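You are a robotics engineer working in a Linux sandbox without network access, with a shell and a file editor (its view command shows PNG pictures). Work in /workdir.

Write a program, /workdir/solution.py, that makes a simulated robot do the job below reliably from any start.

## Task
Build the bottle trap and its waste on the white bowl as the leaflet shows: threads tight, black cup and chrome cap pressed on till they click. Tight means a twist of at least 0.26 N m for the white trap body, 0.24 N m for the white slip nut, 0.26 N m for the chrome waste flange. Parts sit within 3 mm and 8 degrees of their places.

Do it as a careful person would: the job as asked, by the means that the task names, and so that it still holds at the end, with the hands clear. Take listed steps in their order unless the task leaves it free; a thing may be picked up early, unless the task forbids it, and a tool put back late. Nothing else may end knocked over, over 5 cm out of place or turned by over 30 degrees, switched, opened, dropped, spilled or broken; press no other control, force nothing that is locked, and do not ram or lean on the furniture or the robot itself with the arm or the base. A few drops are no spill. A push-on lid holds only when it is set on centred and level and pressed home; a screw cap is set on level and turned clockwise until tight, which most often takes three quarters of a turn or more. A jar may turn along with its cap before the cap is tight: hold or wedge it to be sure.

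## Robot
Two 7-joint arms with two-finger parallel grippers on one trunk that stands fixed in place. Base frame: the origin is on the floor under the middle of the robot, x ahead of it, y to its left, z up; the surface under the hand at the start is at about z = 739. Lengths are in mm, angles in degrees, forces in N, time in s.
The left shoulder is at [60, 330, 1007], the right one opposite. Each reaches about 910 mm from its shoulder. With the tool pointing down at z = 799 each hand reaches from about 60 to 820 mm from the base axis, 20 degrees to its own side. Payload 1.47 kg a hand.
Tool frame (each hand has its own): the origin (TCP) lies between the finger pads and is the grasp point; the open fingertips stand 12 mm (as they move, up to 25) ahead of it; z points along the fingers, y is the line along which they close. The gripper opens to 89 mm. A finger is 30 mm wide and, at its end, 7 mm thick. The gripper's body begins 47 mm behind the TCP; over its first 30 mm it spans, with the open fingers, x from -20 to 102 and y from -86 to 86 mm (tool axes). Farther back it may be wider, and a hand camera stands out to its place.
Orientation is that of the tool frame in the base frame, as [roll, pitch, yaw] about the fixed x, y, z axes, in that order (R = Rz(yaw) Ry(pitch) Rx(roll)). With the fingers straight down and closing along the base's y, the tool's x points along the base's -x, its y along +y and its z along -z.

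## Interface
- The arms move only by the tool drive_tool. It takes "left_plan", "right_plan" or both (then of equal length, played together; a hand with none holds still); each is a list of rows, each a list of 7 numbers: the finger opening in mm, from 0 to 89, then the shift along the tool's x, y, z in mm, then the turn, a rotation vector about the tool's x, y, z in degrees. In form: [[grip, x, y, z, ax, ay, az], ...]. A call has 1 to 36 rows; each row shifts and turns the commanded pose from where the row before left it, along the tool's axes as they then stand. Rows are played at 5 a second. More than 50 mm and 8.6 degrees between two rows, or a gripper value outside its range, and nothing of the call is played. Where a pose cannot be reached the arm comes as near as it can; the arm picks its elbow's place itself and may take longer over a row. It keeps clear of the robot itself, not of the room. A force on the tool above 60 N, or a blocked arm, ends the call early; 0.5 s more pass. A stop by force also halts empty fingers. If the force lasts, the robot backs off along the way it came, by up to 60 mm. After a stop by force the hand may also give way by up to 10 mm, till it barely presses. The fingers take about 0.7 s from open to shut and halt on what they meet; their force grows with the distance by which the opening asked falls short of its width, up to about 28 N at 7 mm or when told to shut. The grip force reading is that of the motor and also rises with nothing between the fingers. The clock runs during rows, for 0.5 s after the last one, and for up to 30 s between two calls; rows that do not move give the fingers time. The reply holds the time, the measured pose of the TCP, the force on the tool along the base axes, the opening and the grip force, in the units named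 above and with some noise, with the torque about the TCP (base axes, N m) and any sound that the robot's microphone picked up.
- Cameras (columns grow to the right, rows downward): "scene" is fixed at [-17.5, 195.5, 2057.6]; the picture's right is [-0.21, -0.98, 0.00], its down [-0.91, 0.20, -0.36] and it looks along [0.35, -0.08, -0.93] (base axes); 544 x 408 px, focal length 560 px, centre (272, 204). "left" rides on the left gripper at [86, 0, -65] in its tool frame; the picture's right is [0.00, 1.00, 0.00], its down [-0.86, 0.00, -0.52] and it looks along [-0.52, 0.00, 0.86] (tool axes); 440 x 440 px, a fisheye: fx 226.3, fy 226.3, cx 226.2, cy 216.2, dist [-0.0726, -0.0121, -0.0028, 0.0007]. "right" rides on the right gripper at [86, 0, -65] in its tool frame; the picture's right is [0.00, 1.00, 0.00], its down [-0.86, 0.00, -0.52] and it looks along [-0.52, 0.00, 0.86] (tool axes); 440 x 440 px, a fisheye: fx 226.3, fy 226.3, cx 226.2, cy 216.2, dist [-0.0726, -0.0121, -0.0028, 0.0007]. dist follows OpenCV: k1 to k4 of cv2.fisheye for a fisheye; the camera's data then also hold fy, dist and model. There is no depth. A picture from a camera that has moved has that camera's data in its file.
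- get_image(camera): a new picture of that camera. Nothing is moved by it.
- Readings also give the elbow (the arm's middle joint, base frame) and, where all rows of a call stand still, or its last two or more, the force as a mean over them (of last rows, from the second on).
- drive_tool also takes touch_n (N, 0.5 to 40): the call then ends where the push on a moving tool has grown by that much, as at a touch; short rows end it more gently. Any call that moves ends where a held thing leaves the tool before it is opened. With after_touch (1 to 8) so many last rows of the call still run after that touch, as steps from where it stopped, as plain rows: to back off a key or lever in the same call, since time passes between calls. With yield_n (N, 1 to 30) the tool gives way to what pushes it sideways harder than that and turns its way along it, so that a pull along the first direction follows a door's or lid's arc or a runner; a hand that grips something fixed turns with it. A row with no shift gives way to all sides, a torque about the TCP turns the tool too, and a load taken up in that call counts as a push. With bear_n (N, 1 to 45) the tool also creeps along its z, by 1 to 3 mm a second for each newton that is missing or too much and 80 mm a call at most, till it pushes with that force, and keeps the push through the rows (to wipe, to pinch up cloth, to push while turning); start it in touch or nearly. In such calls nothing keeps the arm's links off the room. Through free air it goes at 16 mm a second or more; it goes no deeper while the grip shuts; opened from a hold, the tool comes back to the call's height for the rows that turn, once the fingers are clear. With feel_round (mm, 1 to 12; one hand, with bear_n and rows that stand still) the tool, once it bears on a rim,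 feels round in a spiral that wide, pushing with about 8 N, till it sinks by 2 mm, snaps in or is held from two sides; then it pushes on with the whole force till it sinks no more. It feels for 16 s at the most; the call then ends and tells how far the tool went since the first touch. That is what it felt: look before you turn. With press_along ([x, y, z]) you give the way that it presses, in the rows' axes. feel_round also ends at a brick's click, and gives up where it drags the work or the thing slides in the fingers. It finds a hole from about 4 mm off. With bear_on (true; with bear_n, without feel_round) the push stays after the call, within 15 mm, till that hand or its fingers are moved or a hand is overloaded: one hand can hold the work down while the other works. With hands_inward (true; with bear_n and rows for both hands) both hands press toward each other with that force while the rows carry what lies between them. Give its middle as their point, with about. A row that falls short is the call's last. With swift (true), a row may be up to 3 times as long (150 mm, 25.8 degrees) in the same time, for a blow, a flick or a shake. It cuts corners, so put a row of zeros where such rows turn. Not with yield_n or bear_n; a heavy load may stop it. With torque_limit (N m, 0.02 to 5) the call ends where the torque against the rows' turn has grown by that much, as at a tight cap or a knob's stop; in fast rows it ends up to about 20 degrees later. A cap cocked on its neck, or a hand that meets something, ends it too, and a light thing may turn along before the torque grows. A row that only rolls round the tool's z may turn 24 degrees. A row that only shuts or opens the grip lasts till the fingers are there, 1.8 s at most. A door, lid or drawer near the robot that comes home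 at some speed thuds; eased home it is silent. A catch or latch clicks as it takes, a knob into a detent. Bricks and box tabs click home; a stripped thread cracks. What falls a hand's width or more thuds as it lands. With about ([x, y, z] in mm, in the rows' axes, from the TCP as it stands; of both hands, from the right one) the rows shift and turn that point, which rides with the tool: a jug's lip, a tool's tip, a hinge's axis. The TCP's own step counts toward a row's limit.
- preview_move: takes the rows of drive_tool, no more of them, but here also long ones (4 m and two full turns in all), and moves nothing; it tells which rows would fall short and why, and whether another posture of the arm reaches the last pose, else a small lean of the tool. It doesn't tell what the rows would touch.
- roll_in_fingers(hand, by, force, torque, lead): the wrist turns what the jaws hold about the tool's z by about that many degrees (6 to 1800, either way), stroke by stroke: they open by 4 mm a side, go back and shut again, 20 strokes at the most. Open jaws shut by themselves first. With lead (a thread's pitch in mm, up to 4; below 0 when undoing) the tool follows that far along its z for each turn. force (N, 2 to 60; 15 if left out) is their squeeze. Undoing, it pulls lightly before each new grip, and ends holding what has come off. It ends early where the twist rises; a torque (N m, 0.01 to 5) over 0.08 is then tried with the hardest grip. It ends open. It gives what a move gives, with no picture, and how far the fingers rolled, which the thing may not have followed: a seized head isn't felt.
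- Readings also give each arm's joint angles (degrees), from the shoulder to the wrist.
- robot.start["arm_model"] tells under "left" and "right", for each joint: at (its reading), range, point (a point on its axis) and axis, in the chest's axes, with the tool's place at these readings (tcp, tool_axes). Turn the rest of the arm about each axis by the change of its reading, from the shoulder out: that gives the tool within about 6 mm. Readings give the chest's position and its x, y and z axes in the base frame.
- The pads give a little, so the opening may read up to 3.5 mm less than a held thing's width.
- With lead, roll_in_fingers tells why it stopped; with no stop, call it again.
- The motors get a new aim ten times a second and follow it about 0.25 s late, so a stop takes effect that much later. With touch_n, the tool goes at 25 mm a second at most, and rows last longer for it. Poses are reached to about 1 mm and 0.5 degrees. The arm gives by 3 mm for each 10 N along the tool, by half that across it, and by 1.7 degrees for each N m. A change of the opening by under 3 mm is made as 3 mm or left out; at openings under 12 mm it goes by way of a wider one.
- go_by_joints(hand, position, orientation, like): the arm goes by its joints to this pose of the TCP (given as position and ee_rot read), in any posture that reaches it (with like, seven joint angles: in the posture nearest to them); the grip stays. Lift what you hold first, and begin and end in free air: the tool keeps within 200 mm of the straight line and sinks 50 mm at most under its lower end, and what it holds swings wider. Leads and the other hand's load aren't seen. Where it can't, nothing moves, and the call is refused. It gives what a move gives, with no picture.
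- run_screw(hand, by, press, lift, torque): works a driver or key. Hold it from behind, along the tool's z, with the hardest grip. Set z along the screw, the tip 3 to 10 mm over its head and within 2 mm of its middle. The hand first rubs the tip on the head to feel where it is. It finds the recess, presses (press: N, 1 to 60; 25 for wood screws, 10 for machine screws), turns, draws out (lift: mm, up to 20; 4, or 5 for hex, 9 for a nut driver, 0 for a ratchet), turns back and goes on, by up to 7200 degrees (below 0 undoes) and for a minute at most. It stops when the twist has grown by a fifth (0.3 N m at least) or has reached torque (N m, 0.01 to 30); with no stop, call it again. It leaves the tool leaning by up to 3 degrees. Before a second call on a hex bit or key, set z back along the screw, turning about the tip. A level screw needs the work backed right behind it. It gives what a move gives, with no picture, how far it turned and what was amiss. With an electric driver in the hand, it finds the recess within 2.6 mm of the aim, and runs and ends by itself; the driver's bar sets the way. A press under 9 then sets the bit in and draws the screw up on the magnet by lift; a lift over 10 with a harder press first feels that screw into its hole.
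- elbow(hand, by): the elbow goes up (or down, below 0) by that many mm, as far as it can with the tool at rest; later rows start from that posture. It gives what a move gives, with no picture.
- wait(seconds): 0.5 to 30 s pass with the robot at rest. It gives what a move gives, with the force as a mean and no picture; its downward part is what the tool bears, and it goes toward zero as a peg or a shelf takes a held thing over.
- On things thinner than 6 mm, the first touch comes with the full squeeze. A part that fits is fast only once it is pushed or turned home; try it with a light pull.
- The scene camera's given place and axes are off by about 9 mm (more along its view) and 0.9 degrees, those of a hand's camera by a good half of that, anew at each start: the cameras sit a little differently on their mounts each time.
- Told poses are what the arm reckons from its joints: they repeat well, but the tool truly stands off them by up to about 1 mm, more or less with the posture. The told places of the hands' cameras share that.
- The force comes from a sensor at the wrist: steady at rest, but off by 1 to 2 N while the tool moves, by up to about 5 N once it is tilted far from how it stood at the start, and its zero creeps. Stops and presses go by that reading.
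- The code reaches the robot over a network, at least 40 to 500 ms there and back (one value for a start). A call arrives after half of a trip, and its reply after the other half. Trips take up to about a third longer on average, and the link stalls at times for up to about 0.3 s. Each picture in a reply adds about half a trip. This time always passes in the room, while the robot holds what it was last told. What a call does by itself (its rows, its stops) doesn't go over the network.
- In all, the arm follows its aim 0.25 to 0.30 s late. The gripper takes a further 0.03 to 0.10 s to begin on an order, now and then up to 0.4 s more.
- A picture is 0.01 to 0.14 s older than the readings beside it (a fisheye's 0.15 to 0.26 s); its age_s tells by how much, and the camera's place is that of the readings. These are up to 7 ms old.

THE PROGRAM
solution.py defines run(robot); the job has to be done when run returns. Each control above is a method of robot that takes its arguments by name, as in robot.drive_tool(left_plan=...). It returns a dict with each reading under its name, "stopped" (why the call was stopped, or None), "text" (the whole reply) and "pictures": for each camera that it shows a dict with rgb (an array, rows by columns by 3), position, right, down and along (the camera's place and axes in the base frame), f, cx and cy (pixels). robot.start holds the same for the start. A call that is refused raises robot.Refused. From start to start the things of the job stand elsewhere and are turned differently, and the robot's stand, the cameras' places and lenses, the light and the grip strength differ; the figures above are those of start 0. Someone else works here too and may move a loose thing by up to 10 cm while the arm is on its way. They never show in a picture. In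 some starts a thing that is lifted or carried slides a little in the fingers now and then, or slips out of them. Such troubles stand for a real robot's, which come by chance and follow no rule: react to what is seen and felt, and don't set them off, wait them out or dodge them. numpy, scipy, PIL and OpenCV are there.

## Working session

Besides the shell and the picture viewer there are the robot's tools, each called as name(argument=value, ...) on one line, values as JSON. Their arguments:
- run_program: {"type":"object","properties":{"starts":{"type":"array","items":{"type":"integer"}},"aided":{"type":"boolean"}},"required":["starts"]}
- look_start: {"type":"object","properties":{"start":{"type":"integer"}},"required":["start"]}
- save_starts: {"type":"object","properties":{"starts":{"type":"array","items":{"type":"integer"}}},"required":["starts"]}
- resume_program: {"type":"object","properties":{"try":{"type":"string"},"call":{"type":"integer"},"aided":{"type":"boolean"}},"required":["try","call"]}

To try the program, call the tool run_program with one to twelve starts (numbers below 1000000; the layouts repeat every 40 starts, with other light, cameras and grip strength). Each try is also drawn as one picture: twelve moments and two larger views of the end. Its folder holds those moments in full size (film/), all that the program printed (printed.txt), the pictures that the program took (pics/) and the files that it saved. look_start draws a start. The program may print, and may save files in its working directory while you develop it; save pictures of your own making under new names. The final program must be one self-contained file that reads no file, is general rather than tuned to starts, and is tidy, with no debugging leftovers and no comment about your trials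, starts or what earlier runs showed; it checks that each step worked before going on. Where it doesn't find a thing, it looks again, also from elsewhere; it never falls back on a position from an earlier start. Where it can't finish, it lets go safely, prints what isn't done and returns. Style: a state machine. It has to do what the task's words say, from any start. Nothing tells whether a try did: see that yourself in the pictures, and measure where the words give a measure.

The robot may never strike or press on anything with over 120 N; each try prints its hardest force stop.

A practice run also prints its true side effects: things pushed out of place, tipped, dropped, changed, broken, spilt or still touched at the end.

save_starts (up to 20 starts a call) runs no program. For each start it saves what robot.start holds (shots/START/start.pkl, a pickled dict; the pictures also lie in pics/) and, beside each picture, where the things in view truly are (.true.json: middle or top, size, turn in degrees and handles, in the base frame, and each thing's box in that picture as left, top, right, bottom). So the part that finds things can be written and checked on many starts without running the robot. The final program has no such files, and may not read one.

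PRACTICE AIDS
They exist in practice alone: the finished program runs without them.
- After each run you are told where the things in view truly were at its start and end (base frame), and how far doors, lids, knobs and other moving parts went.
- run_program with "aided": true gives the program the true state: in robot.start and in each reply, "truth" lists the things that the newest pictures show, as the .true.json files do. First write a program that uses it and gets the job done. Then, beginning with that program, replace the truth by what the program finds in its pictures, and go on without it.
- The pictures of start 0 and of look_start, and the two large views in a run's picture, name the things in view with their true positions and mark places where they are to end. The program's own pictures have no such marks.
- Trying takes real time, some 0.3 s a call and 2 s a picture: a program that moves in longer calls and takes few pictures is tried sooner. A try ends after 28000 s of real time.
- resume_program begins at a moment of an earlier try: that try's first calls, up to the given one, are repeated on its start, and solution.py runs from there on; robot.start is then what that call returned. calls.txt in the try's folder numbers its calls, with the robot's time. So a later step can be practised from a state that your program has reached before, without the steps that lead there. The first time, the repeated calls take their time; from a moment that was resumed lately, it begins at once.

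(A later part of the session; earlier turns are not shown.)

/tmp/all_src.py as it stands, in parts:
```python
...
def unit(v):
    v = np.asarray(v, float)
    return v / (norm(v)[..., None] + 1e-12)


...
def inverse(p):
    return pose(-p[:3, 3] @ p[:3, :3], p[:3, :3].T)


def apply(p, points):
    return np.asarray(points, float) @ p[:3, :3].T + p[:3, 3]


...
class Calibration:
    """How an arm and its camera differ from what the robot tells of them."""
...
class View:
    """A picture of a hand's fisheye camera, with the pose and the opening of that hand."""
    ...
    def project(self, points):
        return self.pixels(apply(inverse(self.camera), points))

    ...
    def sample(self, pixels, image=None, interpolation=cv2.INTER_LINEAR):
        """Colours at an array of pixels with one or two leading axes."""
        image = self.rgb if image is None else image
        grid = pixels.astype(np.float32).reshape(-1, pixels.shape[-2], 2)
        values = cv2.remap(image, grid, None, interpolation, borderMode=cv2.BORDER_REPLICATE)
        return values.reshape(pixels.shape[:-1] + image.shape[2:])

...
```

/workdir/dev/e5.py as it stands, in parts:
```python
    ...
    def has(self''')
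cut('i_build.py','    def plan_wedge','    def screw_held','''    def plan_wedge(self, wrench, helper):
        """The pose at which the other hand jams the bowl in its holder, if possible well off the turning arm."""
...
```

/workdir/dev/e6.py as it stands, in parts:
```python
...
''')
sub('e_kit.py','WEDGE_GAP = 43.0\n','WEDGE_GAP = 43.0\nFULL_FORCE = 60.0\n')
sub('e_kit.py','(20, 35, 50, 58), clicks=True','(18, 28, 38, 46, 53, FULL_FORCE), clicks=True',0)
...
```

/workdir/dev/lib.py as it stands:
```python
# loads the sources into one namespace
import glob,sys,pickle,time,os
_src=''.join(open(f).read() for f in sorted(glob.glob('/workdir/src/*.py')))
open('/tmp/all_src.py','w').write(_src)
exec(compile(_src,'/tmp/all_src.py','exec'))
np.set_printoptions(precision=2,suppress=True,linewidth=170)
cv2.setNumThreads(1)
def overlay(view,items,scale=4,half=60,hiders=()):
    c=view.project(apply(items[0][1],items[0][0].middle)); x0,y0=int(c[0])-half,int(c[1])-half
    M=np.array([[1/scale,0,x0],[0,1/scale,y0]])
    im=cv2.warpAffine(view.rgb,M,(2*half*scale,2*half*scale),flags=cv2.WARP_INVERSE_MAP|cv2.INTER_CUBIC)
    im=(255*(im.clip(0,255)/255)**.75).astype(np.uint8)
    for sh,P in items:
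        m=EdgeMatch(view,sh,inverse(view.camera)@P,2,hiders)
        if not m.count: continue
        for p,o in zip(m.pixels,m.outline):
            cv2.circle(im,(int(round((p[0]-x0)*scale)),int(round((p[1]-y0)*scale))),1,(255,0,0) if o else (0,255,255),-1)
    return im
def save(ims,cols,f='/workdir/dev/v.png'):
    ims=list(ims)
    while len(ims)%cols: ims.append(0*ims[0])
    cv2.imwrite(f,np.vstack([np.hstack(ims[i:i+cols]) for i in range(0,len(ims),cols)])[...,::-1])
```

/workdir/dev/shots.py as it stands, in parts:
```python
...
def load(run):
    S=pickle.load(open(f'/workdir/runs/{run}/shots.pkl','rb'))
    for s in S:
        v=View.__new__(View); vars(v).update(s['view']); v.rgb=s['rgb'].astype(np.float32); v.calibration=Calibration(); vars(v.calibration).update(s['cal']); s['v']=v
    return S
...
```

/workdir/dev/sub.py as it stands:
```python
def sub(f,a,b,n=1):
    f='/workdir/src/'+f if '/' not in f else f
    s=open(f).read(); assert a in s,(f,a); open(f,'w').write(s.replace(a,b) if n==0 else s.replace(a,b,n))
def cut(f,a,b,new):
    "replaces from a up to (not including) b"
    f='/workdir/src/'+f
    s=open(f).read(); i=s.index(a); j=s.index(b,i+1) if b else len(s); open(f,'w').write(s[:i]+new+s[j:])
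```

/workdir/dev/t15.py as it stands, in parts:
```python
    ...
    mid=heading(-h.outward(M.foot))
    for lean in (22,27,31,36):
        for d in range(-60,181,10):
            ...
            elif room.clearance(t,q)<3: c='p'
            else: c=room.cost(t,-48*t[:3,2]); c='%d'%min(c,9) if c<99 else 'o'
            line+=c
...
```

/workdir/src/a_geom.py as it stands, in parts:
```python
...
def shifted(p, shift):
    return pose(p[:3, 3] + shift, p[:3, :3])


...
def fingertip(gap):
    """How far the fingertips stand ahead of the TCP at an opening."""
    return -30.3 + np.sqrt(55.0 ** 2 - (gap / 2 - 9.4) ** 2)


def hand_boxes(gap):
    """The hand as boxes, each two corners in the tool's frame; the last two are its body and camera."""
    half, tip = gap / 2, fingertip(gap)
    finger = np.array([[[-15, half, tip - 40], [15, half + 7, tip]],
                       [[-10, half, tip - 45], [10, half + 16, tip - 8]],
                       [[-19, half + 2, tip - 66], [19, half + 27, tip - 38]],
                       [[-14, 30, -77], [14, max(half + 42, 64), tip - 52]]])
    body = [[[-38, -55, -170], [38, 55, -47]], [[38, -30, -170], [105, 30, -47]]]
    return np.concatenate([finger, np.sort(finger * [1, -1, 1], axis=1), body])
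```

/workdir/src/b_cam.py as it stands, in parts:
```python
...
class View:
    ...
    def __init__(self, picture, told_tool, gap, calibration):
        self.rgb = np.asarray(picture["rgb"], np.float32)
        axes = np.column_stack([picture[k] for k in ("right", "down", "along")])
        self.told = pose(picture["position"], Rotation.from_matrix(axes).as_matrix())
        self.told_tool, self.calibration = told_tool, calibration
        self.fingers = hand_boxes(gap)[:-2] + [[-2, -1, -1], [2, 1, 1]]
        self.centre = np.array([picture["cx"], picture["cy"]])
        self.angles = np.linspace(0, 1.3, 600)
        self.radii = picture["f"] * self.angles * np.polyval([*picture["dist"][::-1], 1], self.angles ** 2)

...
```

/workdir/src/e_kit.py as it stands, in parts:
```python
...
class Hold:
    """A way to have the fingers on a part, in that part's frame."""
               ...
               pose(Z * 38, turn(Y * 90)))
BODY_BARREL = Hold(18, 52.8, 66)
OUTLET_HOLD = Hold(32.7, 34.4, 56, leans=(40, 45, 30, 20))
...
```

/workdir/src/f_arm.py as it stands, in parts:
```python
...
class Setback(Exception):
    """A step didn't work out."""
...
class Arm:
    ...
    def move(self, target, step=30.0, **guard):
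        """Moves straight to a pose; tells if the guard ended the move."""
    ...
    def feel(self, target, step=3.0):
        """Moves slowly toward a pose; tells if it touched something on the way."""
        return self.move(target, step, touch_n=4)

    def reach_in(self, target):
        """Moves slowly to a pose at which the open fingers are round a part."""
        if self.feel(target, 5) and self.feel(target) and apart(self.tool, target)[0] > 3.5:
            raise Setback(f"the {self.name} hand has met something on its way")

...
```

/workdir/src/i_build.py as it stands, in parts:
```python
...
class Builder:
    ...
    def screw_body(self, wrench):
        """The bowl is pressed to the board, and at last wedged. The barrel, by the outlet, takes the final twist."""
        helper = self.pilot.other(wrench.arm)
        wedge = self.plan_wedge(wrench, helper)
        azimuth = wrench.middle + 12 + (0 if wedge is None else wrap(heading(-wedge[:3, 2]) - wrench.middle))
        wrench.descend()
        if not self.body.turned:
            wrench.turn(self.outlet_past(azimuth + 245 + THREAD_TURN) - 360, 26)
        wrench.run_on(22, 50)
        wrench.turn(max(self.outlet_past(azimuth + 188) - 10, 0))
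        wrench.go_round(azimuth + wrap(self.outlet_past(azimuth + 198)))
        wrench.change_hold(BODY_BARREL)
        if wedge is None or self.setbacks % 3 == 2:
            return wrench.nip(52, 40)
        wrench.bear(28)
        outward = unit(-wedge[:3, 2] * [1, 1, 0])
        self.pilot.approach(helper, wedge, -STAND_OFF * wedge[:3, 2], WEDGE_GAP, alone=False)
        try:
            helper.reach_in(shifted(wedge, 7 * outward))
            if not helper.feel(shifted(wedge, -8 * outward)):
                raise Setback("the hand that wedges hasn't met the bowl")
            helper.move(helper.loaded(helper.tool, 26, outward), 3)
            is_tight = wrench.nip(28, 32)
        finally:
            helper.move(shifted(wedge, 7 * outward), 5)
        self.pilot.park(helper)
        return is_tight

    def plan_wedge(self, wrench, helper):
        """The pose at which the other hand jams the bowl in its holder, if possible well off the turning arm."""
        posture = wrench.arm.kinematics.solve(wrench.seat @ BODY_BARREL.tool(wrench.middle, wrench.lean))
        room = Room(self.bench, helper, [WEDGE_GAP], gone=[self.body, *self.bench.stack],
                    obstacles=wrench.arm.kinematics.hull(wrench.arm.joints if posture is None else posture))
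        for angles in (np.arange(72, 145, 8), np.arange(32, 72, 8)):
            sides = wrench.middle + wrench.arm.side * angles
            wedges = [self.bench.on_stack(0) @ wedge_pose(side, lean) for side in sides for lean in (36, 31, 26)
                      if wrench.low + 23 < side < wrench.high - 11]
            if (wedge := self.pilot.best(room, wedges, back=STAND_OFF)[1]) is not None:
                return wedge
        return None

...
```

run_program(starts=[0], aided=true)

```text
start 0: the program ran to its end; ended at 162 s after 79 calls; force stops 0; side effects: none; picture: runs/025_start0/film.png
truly, at the start (base frame, mm): green bowl seal middle [332.0, 131.0, 749.0], turned 86.0 degrees; grey inlet pipe middle [509.0, 232.0, 795.0], turned 62.0 degrees; blue cone washer middle [361.0, 342.0, 752.0], turned 65.0 degrees; yellow basin gasket middle [536.0, -248.0, 744.0], turned -176.0 degrees; teal hair catcher middle [516.0, -26.0, 770.0], turned 24.0 degrees; white trap body middle [442.0, 362.0, 772.0], turned 174.0 degrees; white slip nut middle [581.0, -93.0, 758.0], turned 29.0 degrees; black waste cup middle [457.0, 126.0, 771.0], turned -26.0 degrees; chrome waste flange middle [413.0, -41.0, 764.0], turned 24.0 degrees; chrome waste cap middle [416.0, -202.0, 757.0], turned 111.0 degrees; white trap bowl middle [539.0, 106.0, 776.0], turned -86.0 degrees; trap parts board middle [494.0, 103.0, 751.0], turned -86.0 degrees
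truly, at the end (base frame, mm): green bowl seal middle [332.0, 131.0, 749.0], turned 86.0 degrees; grey inlet pipe middle [509.0, 232.0, 795.0], turned 62.0 degrees; blue cone washer middle [361.0, 342.0, 752.0], turned 65.0 degrees; yellow basin gasket middle [536.0, -248.0, 744.0], turned -176.0 degrees; teal hair catcher middle [516.0, -26.0, 770.0], turned 24.0 degrees; white trap body middle [442.0, 362.0, 772.0], turned 174.0 degrees; white slip nut middle [581.0, -93.0, 758.0], turned 29.0 degrees; black waste cup middle [457.0, 126.0, 771.0], turned -26.0 degrees; chrome waste flange middle [413.0, -41.0, 764.0], turned 24.0 degrees; chrome waste cap middle [416.0, -202.0, 757.0], turned 111.0 degrees; white trap bowl middle [539.0, 106.0, 776.0], turned -86.0 degrees; trap parts board middle [494.0, 103.0, 751.0], turned -86.0 degrees; trap leaflet middle [788.0, 65.0, 871.0], turned -81.0 degrees
0 55 True [-25.1   0.1 -69.3 -29.9  -0.7 -39.7]
0 75 True [-56.9  -1.2 -89.7 -61.6  -2.  -60.1]
0 95 True [ -57.1   -2.5 -109.5  -61.5   -3.2  -79.9]
0 115 True [ -55.3   -2.5 -129.7  -59.6   -3.3 -100. ]
0 135 True [ -37.6   -3.7 -150.   -41.6   -4.5 -120.3]
0 155 True [ -38.9   -4.2 -170.1  -42.5   -4.9 -140.3]
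0 175 False [ -42.9   -5.7 -189.3  -46.7   -6.4 -159.6]
0 200 False [ -42.5   -5.3 -214.9  -46.3   -6.1 -185.2]
0 230 False [ -41.7   -5.  -245.   -45.4   -5.7 -215.2]
-45 55 False [-20.6 -48.8 -70.5 -24.3 -49.5 -40.8]
-45 75 False [-21.6 -48.8 -90.2 -25.4 -49.5 -60.5]
-45 95 False [ -23.   -49.2 -110.5  -26.7  -49.9  -80.7]
-45 115 False [ -24.3  -49.5 -130.8  -28.1  -50.2 -101.1]
-45 135 False [ -24.4  -49.7 -151.1  -28.2  -50.3 -121.4]
-45 155 False [ -26.   -49.4 -170.1  -29.7  -50.1 -140.3]
-45 175 False [ -27.   -50.  -190.4  -30.8  -50.7 -160.6]
-45 200 False [ -33.6  -50.1 -214.9  -37.4  -50.8 -185.1]
-45 230 False [ -33.6  -50.  -244.9  -37.3  -50.9 -215.2]
```

```bash
cd /workdir/dev && cat > t18.py <<'E'
from lib import *
S=pickle.load(open('/workdir/runs/025_start0/hand.pkl','rb')); ims=[]
for d,T in S[:3]:
    v=View.__new__(View); vars(v).update(d); v.calibration=Calibration()
    e=apply(inverse(T),v.eye); u=unit(np.cross(e*[1,1,0],Z)); u=[Y,unit([np.sign(u[0]),np.sign(u[1]),0]),X][len(ims)]; print(e,u)
    a,b=np.meshgrid(np.arange(-130,130,.5),np.arange(-280,30,.5))
    im=v.sample(v.project(apply(T,a[...,None]*u+b[...,None]*Z)),interpolation=cv2.INTER_CUBIC); im=(255*(im.clip(0,255)/255)**.6).astype(np.uint8)
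    for x in range(-120,121,20):
        for z in range(-280,21,20): cv2.circle(im,((x+130)*2,(z+280)*2),2 if x%100==0 or z%100==0 else 1,(255,0,0),-1)
    ims.append(im)
save(ims,3)
E
python3 t18.py
```

```text
[-296.68  -48.48  -87.14] [0. 1. 0.]
[-245.27  173.94  -87.16] [0.71 0.71 0.  ]
[-47.24 297.05 -86.47] [1. 0. 0.]
```

View /workdir/dev/v.png

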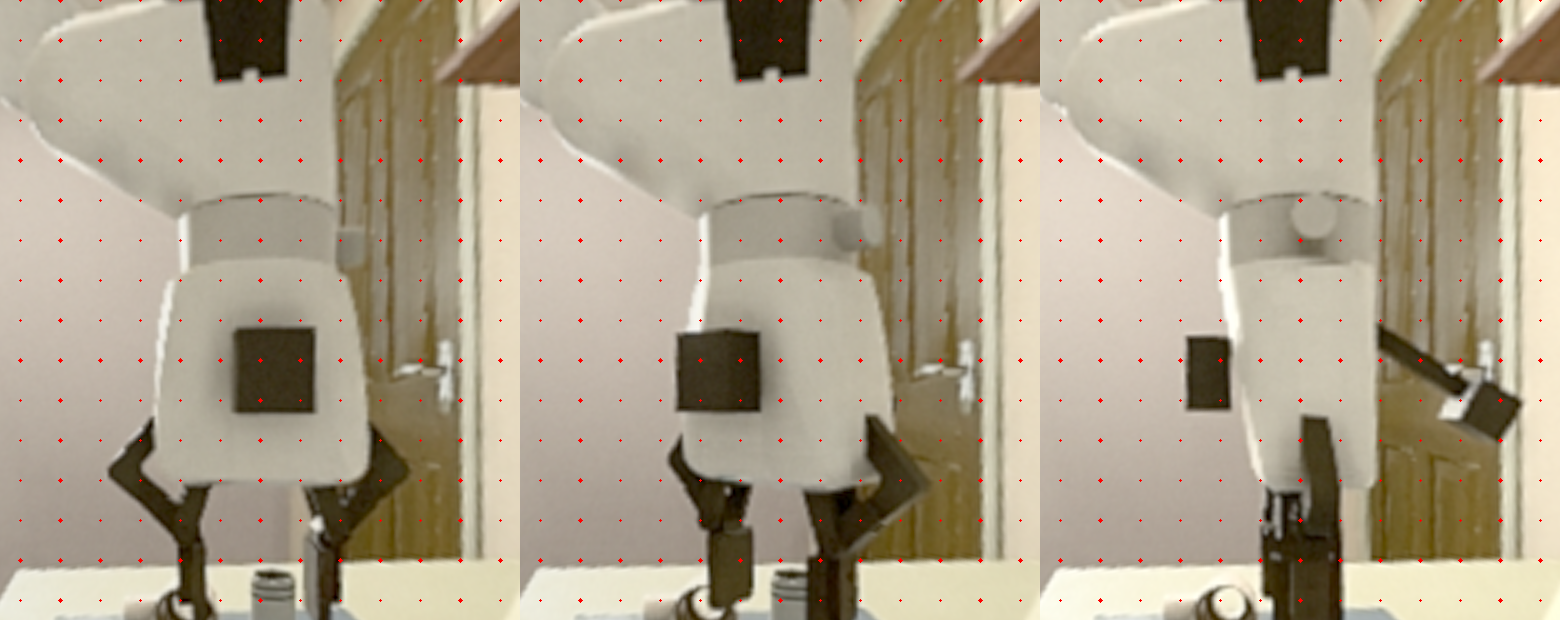

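```bash
cd /workdir/dev && cat > e7.py <<'E'
from sub import *
cut('a_geom.py','def hand_boxes',None,'''def finger_boxes(gap):
    """The fingers and their links as boxes, each two corners in the tool's frame."""
    half, tip = gap / 2, fingertip(gap)
    finger = np.array([[[-15, half, tip - 40], [15, half + 7, tip]],
                       [[-10, half, tip - 45], [10, half + 16, tip - 8]],
                       [[-19, half + 2, tip - 66], [19, half + 27, tip - 38]],
                       [[-14, 30, -77], [14, max(half + 45, 64), tip - 52]]])
    return np.concatenate([finger, np.sort(finger * [1, -1, 1], axis=1)])


def hand_boxes(gap):
    """The fingers, and with them the gripper's body, the box on its back, and the camera on its strut."""
    return np.concatenate([finger_boxes(gap), [
        [[-28, -55, -77], [28, 55, -47]], [[-39, -55, -170], [39, 55, -77]], [[-62, -20, -113], [-39, 20, -75]],
        [[39, -14, -118], [80, 14, -73]], [[68, -18, -95], [106, 18, -56]]]])


''')
sub('b_cam.py','hand_boxes(gap)[:-2]','finger_boxes(gap)')
sub('e_kit.py','BODY_BARREL = Hold(18, 52.8, 66)','BODY_BARREL = Hold(42, 52.5, 66)')
sub('i_build.py','for lean in (36, 31, 26)','for lean in (42, 38)')
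sub('i_build.py','''        try:
            helper.reach_in(shifted(wedge, 7 * outward))
            if not helper.feel(shifted(wedge, -8 * outward)):
                raise Setback("the hand that wedges hasn't met the bowl")
            helper.move(helper.loaded''','''        helper.reach_in(shifted(wedge, 7 * outward))
        try:
            if not helper.feel(shifted(wedge, -8 * outward)):
                raise Setback("the hand that wedges hasn't met the bowl")
            helper.move(helper.loaded''')
sub('/workdir/dev/t15.py','(22,27,31,36)','(35,38,42)')
sub('/workdir/dev/t15.py',"c='%d'%min(c,9)","c='%d'%min(c,9)")
E
PYTHONPATH=. python3 e7.py; export OMP_NUM_THREADS=1; python3 t15.py $(seq 0 39) > /tmp/a &
cd ..; echo R3; sed -n '/== locate washer/,$p' runs/024_start3/log.txt | tail -32 | cut -c1-170; echo R6; sed -n '/== set_on washer/,/== recover/p' runs/024_start6/log.txt | cut -c1-170; wait; cat /tmp/a
```

```text
R3
   refine washer 0.79 true [691.0, 265.0, 756.0] z-0 yaw22 t0 err [-0.5  1.   0.9] t0.0 yaw-0
    . 491 951s l set_grip<grasp 1 [683.8 266.1 829.1] F [-0.5  0.9  0.2] Tz -0.10 g 0.0  j3=2
    . 492 954s l reach_in<grasp 10 [683.9 266.  781.3] F [-0.4  1.1  0.4] Tz -0.11 g 0.0  j3=2
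    . 493 955s l set_grip<grasp 1 [684.1 265.9 782. ] F [0.2 1.  1.8] Tz -0.11 g 19.6  j3=2
    . 494 957s l back_out<grasp 4 [683.2 266.2 828.5] F [-0.4  1.3  0.1] Tz -0.13 g 19.6  j3=-1
   fit see_load washer 0.92 moved [-1. -0. -0.] true [689.0, 265.0, 803.0] z46 yaw21 t0 err [-0.1  0.8  0.4] t0.1 yaw-0
   fit see_load washer 0.93 moved [-1.1 -0.  -0.6] true [689.0, 265.0, 803.0] z46 yaw21 t0 err [-0.2  0.8 -0.2] t0.1 yaw-0
   fit see_load washer 0.93 moved [-1.1 -0.  -0.6] true [689.0, 265.0, 803.0] z46 yaw21 t0 err [-0.2  0.8 -0.1] t0.0 yaw-0
   load left lean 45 State.SET_ON
== set_on washer 496 958s real 2203
    . 497 961s l go<approach 4 [676.1 335.1 900.1] F [-0.5  1.2  0.1] Tz -0.12 g 19.6  j3=6
    . 498 965s l go<approach J [ 666.3   72.3 1010.3] F [-1.   2.6  0.2] Tz -0.03 g 19.6 dq1 j3=1
    . 499 967s l go<approach 2 [665.6  72.2 991.3] F [-1.1  2.5  0.4] Tz -0.04 g 19.6  j3=2
   fit see_load washer 0.86 moved [-0.2  0.1 -0. ] true [668.0, 66.0, 965.0] z208 yaw-39 t1 err [0.2 1.7 1.1] t0.1 yaw-60
   fit see_load washer 0.90 moved [-0.2  0.1 -0.8] true [668.0, 66.0, 965.0] z208 yaw-39 t1 err [0.1 1.7 0.3] t0.2 yaw-60
   fit see_load washer 0.72 moved [ -1.7   2.7 -12.8] true [668.0, 66.0, 965.0] z208 yaw-39 t1 err [ -1.6   4.8 -11.7] t7.2 yaw-60
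   support 0.76 [ 0.7 -0.2 -0. ] true [670.0, 65.0, 897.0] z97 yaw-83 t1 err [-0.2  1.   0.9] t0.0 yaw-0
    . 502 970s l set_on<run 3 [668.   70.7 978.8] F [-0.9  2.4  0.3] Tz -0.04 g 19.6  j3=2
    . 503 971s l lower<set_on 3 [668.1  70.5 972.8] F [-1.5  2.7  3.6] Tz -0.02 g 19.6  j3=3
    . 504 973s l bear<set_on 3 [667.9  70.8 971.6] F [-1.5  3.  12. ] Tz 0.00 g 19.6  j3=3
    . 505 974s l bear<set_on 3 [667.7  70.8 972.6] F [-1.1  2.4  2.9] Tz 0.00 g 19.6  j3=3
    . 506 976s l set_grip<let_go 1 [667.8  70.8 973.6] F [-0.5  2.8  3.7] Tz -0.02 g 0.0  j3=3
    . 507 977s l back_out<let_go 3 [ 667.2   70.4 1007.1] F [-1.5  2.7  0.4] Tz 0.00 g 0.0  j3=2
== press washer 507 977s real 2254
    . 508 979s l set_grip<go 1 [ 667.4   70.6 1007. ] F [-1.3  2.5  0.3] Tz -0.02 g 36.0  j3=2
    . 509 981s l go<approach J [ 670.2   66.3 1005. ] F [-0.2  0.9  0.7] Tz 0.00 g 36.0 dq0 j3=0
    . 511 984s l press_home<press 1 [ 670.    66.2 1000.3] F [0.1 0.9 0.3] Tz 0.00 g 36.0  j3=0
    . 512 987s l press_home<press 32 [670.1  66.2 970. ] F [-0.1  0.9  0.2] Tz 0.00 g 36.0  j3=0 stopped in row 13 (left hand): TOUCH
    . 513 988s l bear<press_home 3 [668.4  66.9 960.8] F [0.  0.8 0.4] Tz 0.00 g 36.0  j3=0
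    . 514 993s l press_home<press 18 [670.2  65.8 910. ] F [-1.3  0.9  3.9] Tz -0.01 g 36.4  j3=1
the fingers didn't meet the blue cone washer
RESULT setbacks built 3 t=993 real=2274 screw(body)@236: the right hand has met something on its way | screw(body)@251: the fingers have missed the white trap body | insp
R6
== set_on washer 332 553s real 1102
    . 333 555s l go<approach 4 [613.4 307.6 899.7] F [-0.9 -0.8  0. ] Tz 0.12 g 19.1  j3=-10
    . 334 558s l go<approach J [ 634.8   32.  1009.5] F [-1.1 -0.2 -0.8] Tz 0.14 g 19.1 dq1 j3=1
    . 335 559s l go<approach 2 [634.7  32.3 989.9] F [-1.6 -0.2 -0.8] Tz 0.19 g 19.1  j3=2
   fit see_load washer 0.78 moved [-0.  0.  0.] true [638.0, 27.0, 965.0] z208 yaw84 t1 err [-0.4  0.1  0.9] t0.4 yaw30
   fit see_load washer 0.80 moved [ 0.  -0.   0.3] true [638.0, 27.0, 965.0] z208 yaw84 t1 err [-0.3 -0.   1.2] t1.1 yaw30
   fit see_load washer 0.80 moved [ 0.  -0.   0.3] true [638.0, 27.0, 965.0] z208 yaw84 t1 err [-0.3 -0.   1.2] t1.2 yaw30
   support 0.72 [ 0.2  0.3 -0. ] true [639.0, 27.0, 897.0] z97 yaw99 t2 err [-0.5  0.   0.3] t0.0 yaw0
    . 338 561s l set_on<run 3 [636.1  32.4 978. ] F [-1.5 -0.1 -0.6] Tz 0.16 g 19.1  j3=2
    . 339 563s l lower<set_on 3 [636.2  32.7 972.6] F [-1.5  0.1  0.3] Tz 0.16 g 19.1  j3=3 stopped in row 3 (left hand): TOUCH
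    . 340 564s l bear<set_on 3 [635.5  32.7 971.5] F [-0.5 -0.2  9.4] Tz 0.13 g 19.7  j3=3
    . 341 566s l bear<set_on 3 [635.9  33.  972.5] F [-0.8  0.   1.2] Tz 0.13 g 19.7  j3=3
    . 342 567s l set_grip<let_go 1 [636.5  32.6 973.2] F [-0.9  0.3  2.6] Tz 0.16 g 0.0  j3=3
    . 343 568s l back_out<let_go 3 [ 635.7   33.1 1006.9] F [-1.3 -0.2 -0.9] Tz 0.15 g 0.0  j3=2
== press washer 343 568s real 1136
    . 344 570s l set_grip<go 1 [ 635.7   33.1 1006.8] F [-1.4 -0.2 -1. ] Tz 0.16 g 36.0  j3=2
    . 345 572s l go<approach J [ 638.8   26.8 1004.4] F [-0.1 -0.2  0.2] Tz 0.01 g 36.0 dq1 j3=1
    . 347 574s l press_home<press 1 [638.9  26.9 999.6] F [-0.3  0.1 -0.2] Tz 0.01 g 36.0  j3=1
    . 348 577s l press_home<press 31 [638.6  26.6 966.9] F [-0.6 -0.5  0.6] Tz 0.01 g 36.0  j3=1 stopped in row 13 (left hand): TOUCH
    . 349 578s l bear<press_home 3 [638.   27.  966.3] F [-0.1 -0.9  9.4] Tz -0.02 g 36.8  j3=1
    . 350 580s l bear<press_home 3 [639.1  28.7 964.6] F [ 2.4 -0.1 18.1] Tz -0.03 g 37.7  j3=1
    . 351 582s l bear<press_home 5 [638.1  27.2 965.8] F [0.7 0.4 1.9] Tz 0.01 g 35.7  j3=1
    . 352 583s l back_out<press_home 3 [637.6  27.2 975.7] F [-0.6 -0.3  0. ] Tz 0.00 g 35.1  j3=1 stopped in row 1 (left hand): the held thing left the tool
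    . 353 584s l back_out<press_home 3 [ 638.3   26.8 1003.7] F [ 0.3 -0.4 -0.3] Tz 0.01 g 35.1  j3=1
   pressed washer 54.9 clicks 0
PRESS: the blue cone washer stands 54.9 mm off its place
== recover washer 353 584s real 1175
 0 l  539  106 sh 67 pppp.....pp41101o........  pppp.....pp42112o........  ppppp...pppp4445.........  
 1 l  536   88 sh 68 1112.....21100012........  2222.....33111122........  44557...7o644445o........  
 2 l  602    0 sh 63 1112.....pp300012........  1124.....pp41112o........  44568...ppp54445o........  
 3 l  670   65 sh 56 21112...p234pp...........  31223...p2pppp...........  p4456...p5pppp...........  
 4 r  532  -13 sh 70 2553.....211000001o......  3pp44...4321111112o......  4pp57...7554444443.......  
 5 l  499  111 sh 72 1156.....21100002o.......  22pp.....32211112........  55ppp...755444444........  
 6 l  640   28 sh 59 0113.....ppppppp.........  1125.....ppppppp.........  445pp...6pppppp..........  
 7 l  468    1 sh 78 1112.....23pppppppppppp..  2223o...433ppppppppppp...  5556op.po65pppppppppp....  
 8 l  496  106 sh 72 3566.....21100001o.......  3ppp.....22111112o.......  5ppp9...755444443........  
 9 r  451  -87 sh 79 1113.....2110000012o.....  22256...4321111101o......  665pp...7554444413o......  
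10 l  523   57 sh 70 1256.....pp1110012.......  12ppp...ppp211111o.......  44ppp...ppp444442o.......  
11 r  630  -53 sh 60 pppp.....111001o.........  pppp.....221112..........  ppppp...6554445..........  
12 r  532  -26 sh 70 pppp.....211123455o......  pppp6...4321133455.......  pppp8...755444445o.......  
13 r  512  -36 sh 72 1223.....212210001o......  24444...4324441102o......  4pp67...755ppp4423.......  
14 r  611  -11 sh 62 pppp.....p54ppppo........  pppp.....pp5ppppp........  pppp7...pppppppp.........  
15 l  543   74 sh 68 pp33.....pp411112........  pp64.....pp522123........  ppp5p...pppp4445o........  
16 l  545    5 sh 68 2212.....2112ppp22o......  52234...43212ppp22.......  p4557...75544ppp5o.......  
17 r  500  -45 sh 73 5433.....521000001o......  55435...8521111101o......  p6558...8554444423.......  
18 l  519   31 sh 71 1ppp.....211000001o......  1pppp...4321111102o......  4pppp...7554444424.......  
19 l  535   31 sh 69 2222.....pppp5p543o......  55334...pppppppp54.......  pp557...pppppppppo.......  
20 l  555   53 sh 67 1112.....pppppppp........  1122.....pppppppp........  44557...ppppppppp........  
21 l  446   72 sh 80 1112.....ppppppppppo.....  2223o...pppppppppppp.....  6656o...ppppppppppp......  
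22 r  494  -77 sh 73 35pp.....25pppppppp......  46pp.....35ppppppp.......  5pppp...755ppppppp.......  
23 l  523    3 sh 71 0112.....3322155522o.....  12234...p35552ppp3o......  44557...p5ppp4ppp5o......  
24 r  658  -22 sh 58 01112...2111012..........  1122.....221113..........  44456...6544445..........  
25 l  507    9 sh 73 1124.....pppp000002o.....  12368...4pppp111112o.....  44ppp...6pppp44442o......  
26 r  608  -48 sh 62 1112.....ppppppp.........  2122.....ppppppp.........  44557...pppppppp.........  
27 l  518   30 sh 71 13pp.....ppppp3434o......  23ppp...pppppp4p45o......  44ppp...pppppppppp.......  
28 r  673  -34 sh 56 21112...ppppppp..........  31223...ppppppp..........  44456...ppppppp..........  
29 l  476   75 sh 76 1112.....542111001o......  22237...5pp2211102o......  5556o...6pp4444423.......  
30 r  563  -39 sh 66 0156.....34443pppp.......  11pp.....355p4ppp........  44ppp...75ppppppp........  
31 r  660  -37 sh 57 11112...2111012..........  1122.....221123..........  44456...6544446..........  
32 r  448  -19 sh 81 1112.....211100000014oo..  2223o...532211110013oo...  5556pp.pp6554444115oo....  
33 r  471 -116 sh 75 ppp5.....211555413.......  ppp54...4321pppp1o.......  pppoo...7554pppp3o.......  
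34 r  575  -78 sh 64 1111.....1111002.........  1122.....2211113.........  44557...75544446.........  
35 l  685   30 sh 56 11124...pppppp...........  11247...pppppp...........  444pp...pppppp...........  
36 r  578   -1 sh 65 p433.....41100004p.......  p433.....42111113p.......  p5557...755444446........  
37 r  556  -42 sh 67 p112.....21100001o.......  p123.....22111113........  p4557...o55444446........  
38 l  493   50 sh 74 1112.....322pppp5pp......  22235...p323pppp5pp......  55558...p5555ppp57p......  
39 l  540   58 sh 69 1112.....p1100001o.......  1222.....p2111112o.......  4455p...pp5444443........  
```

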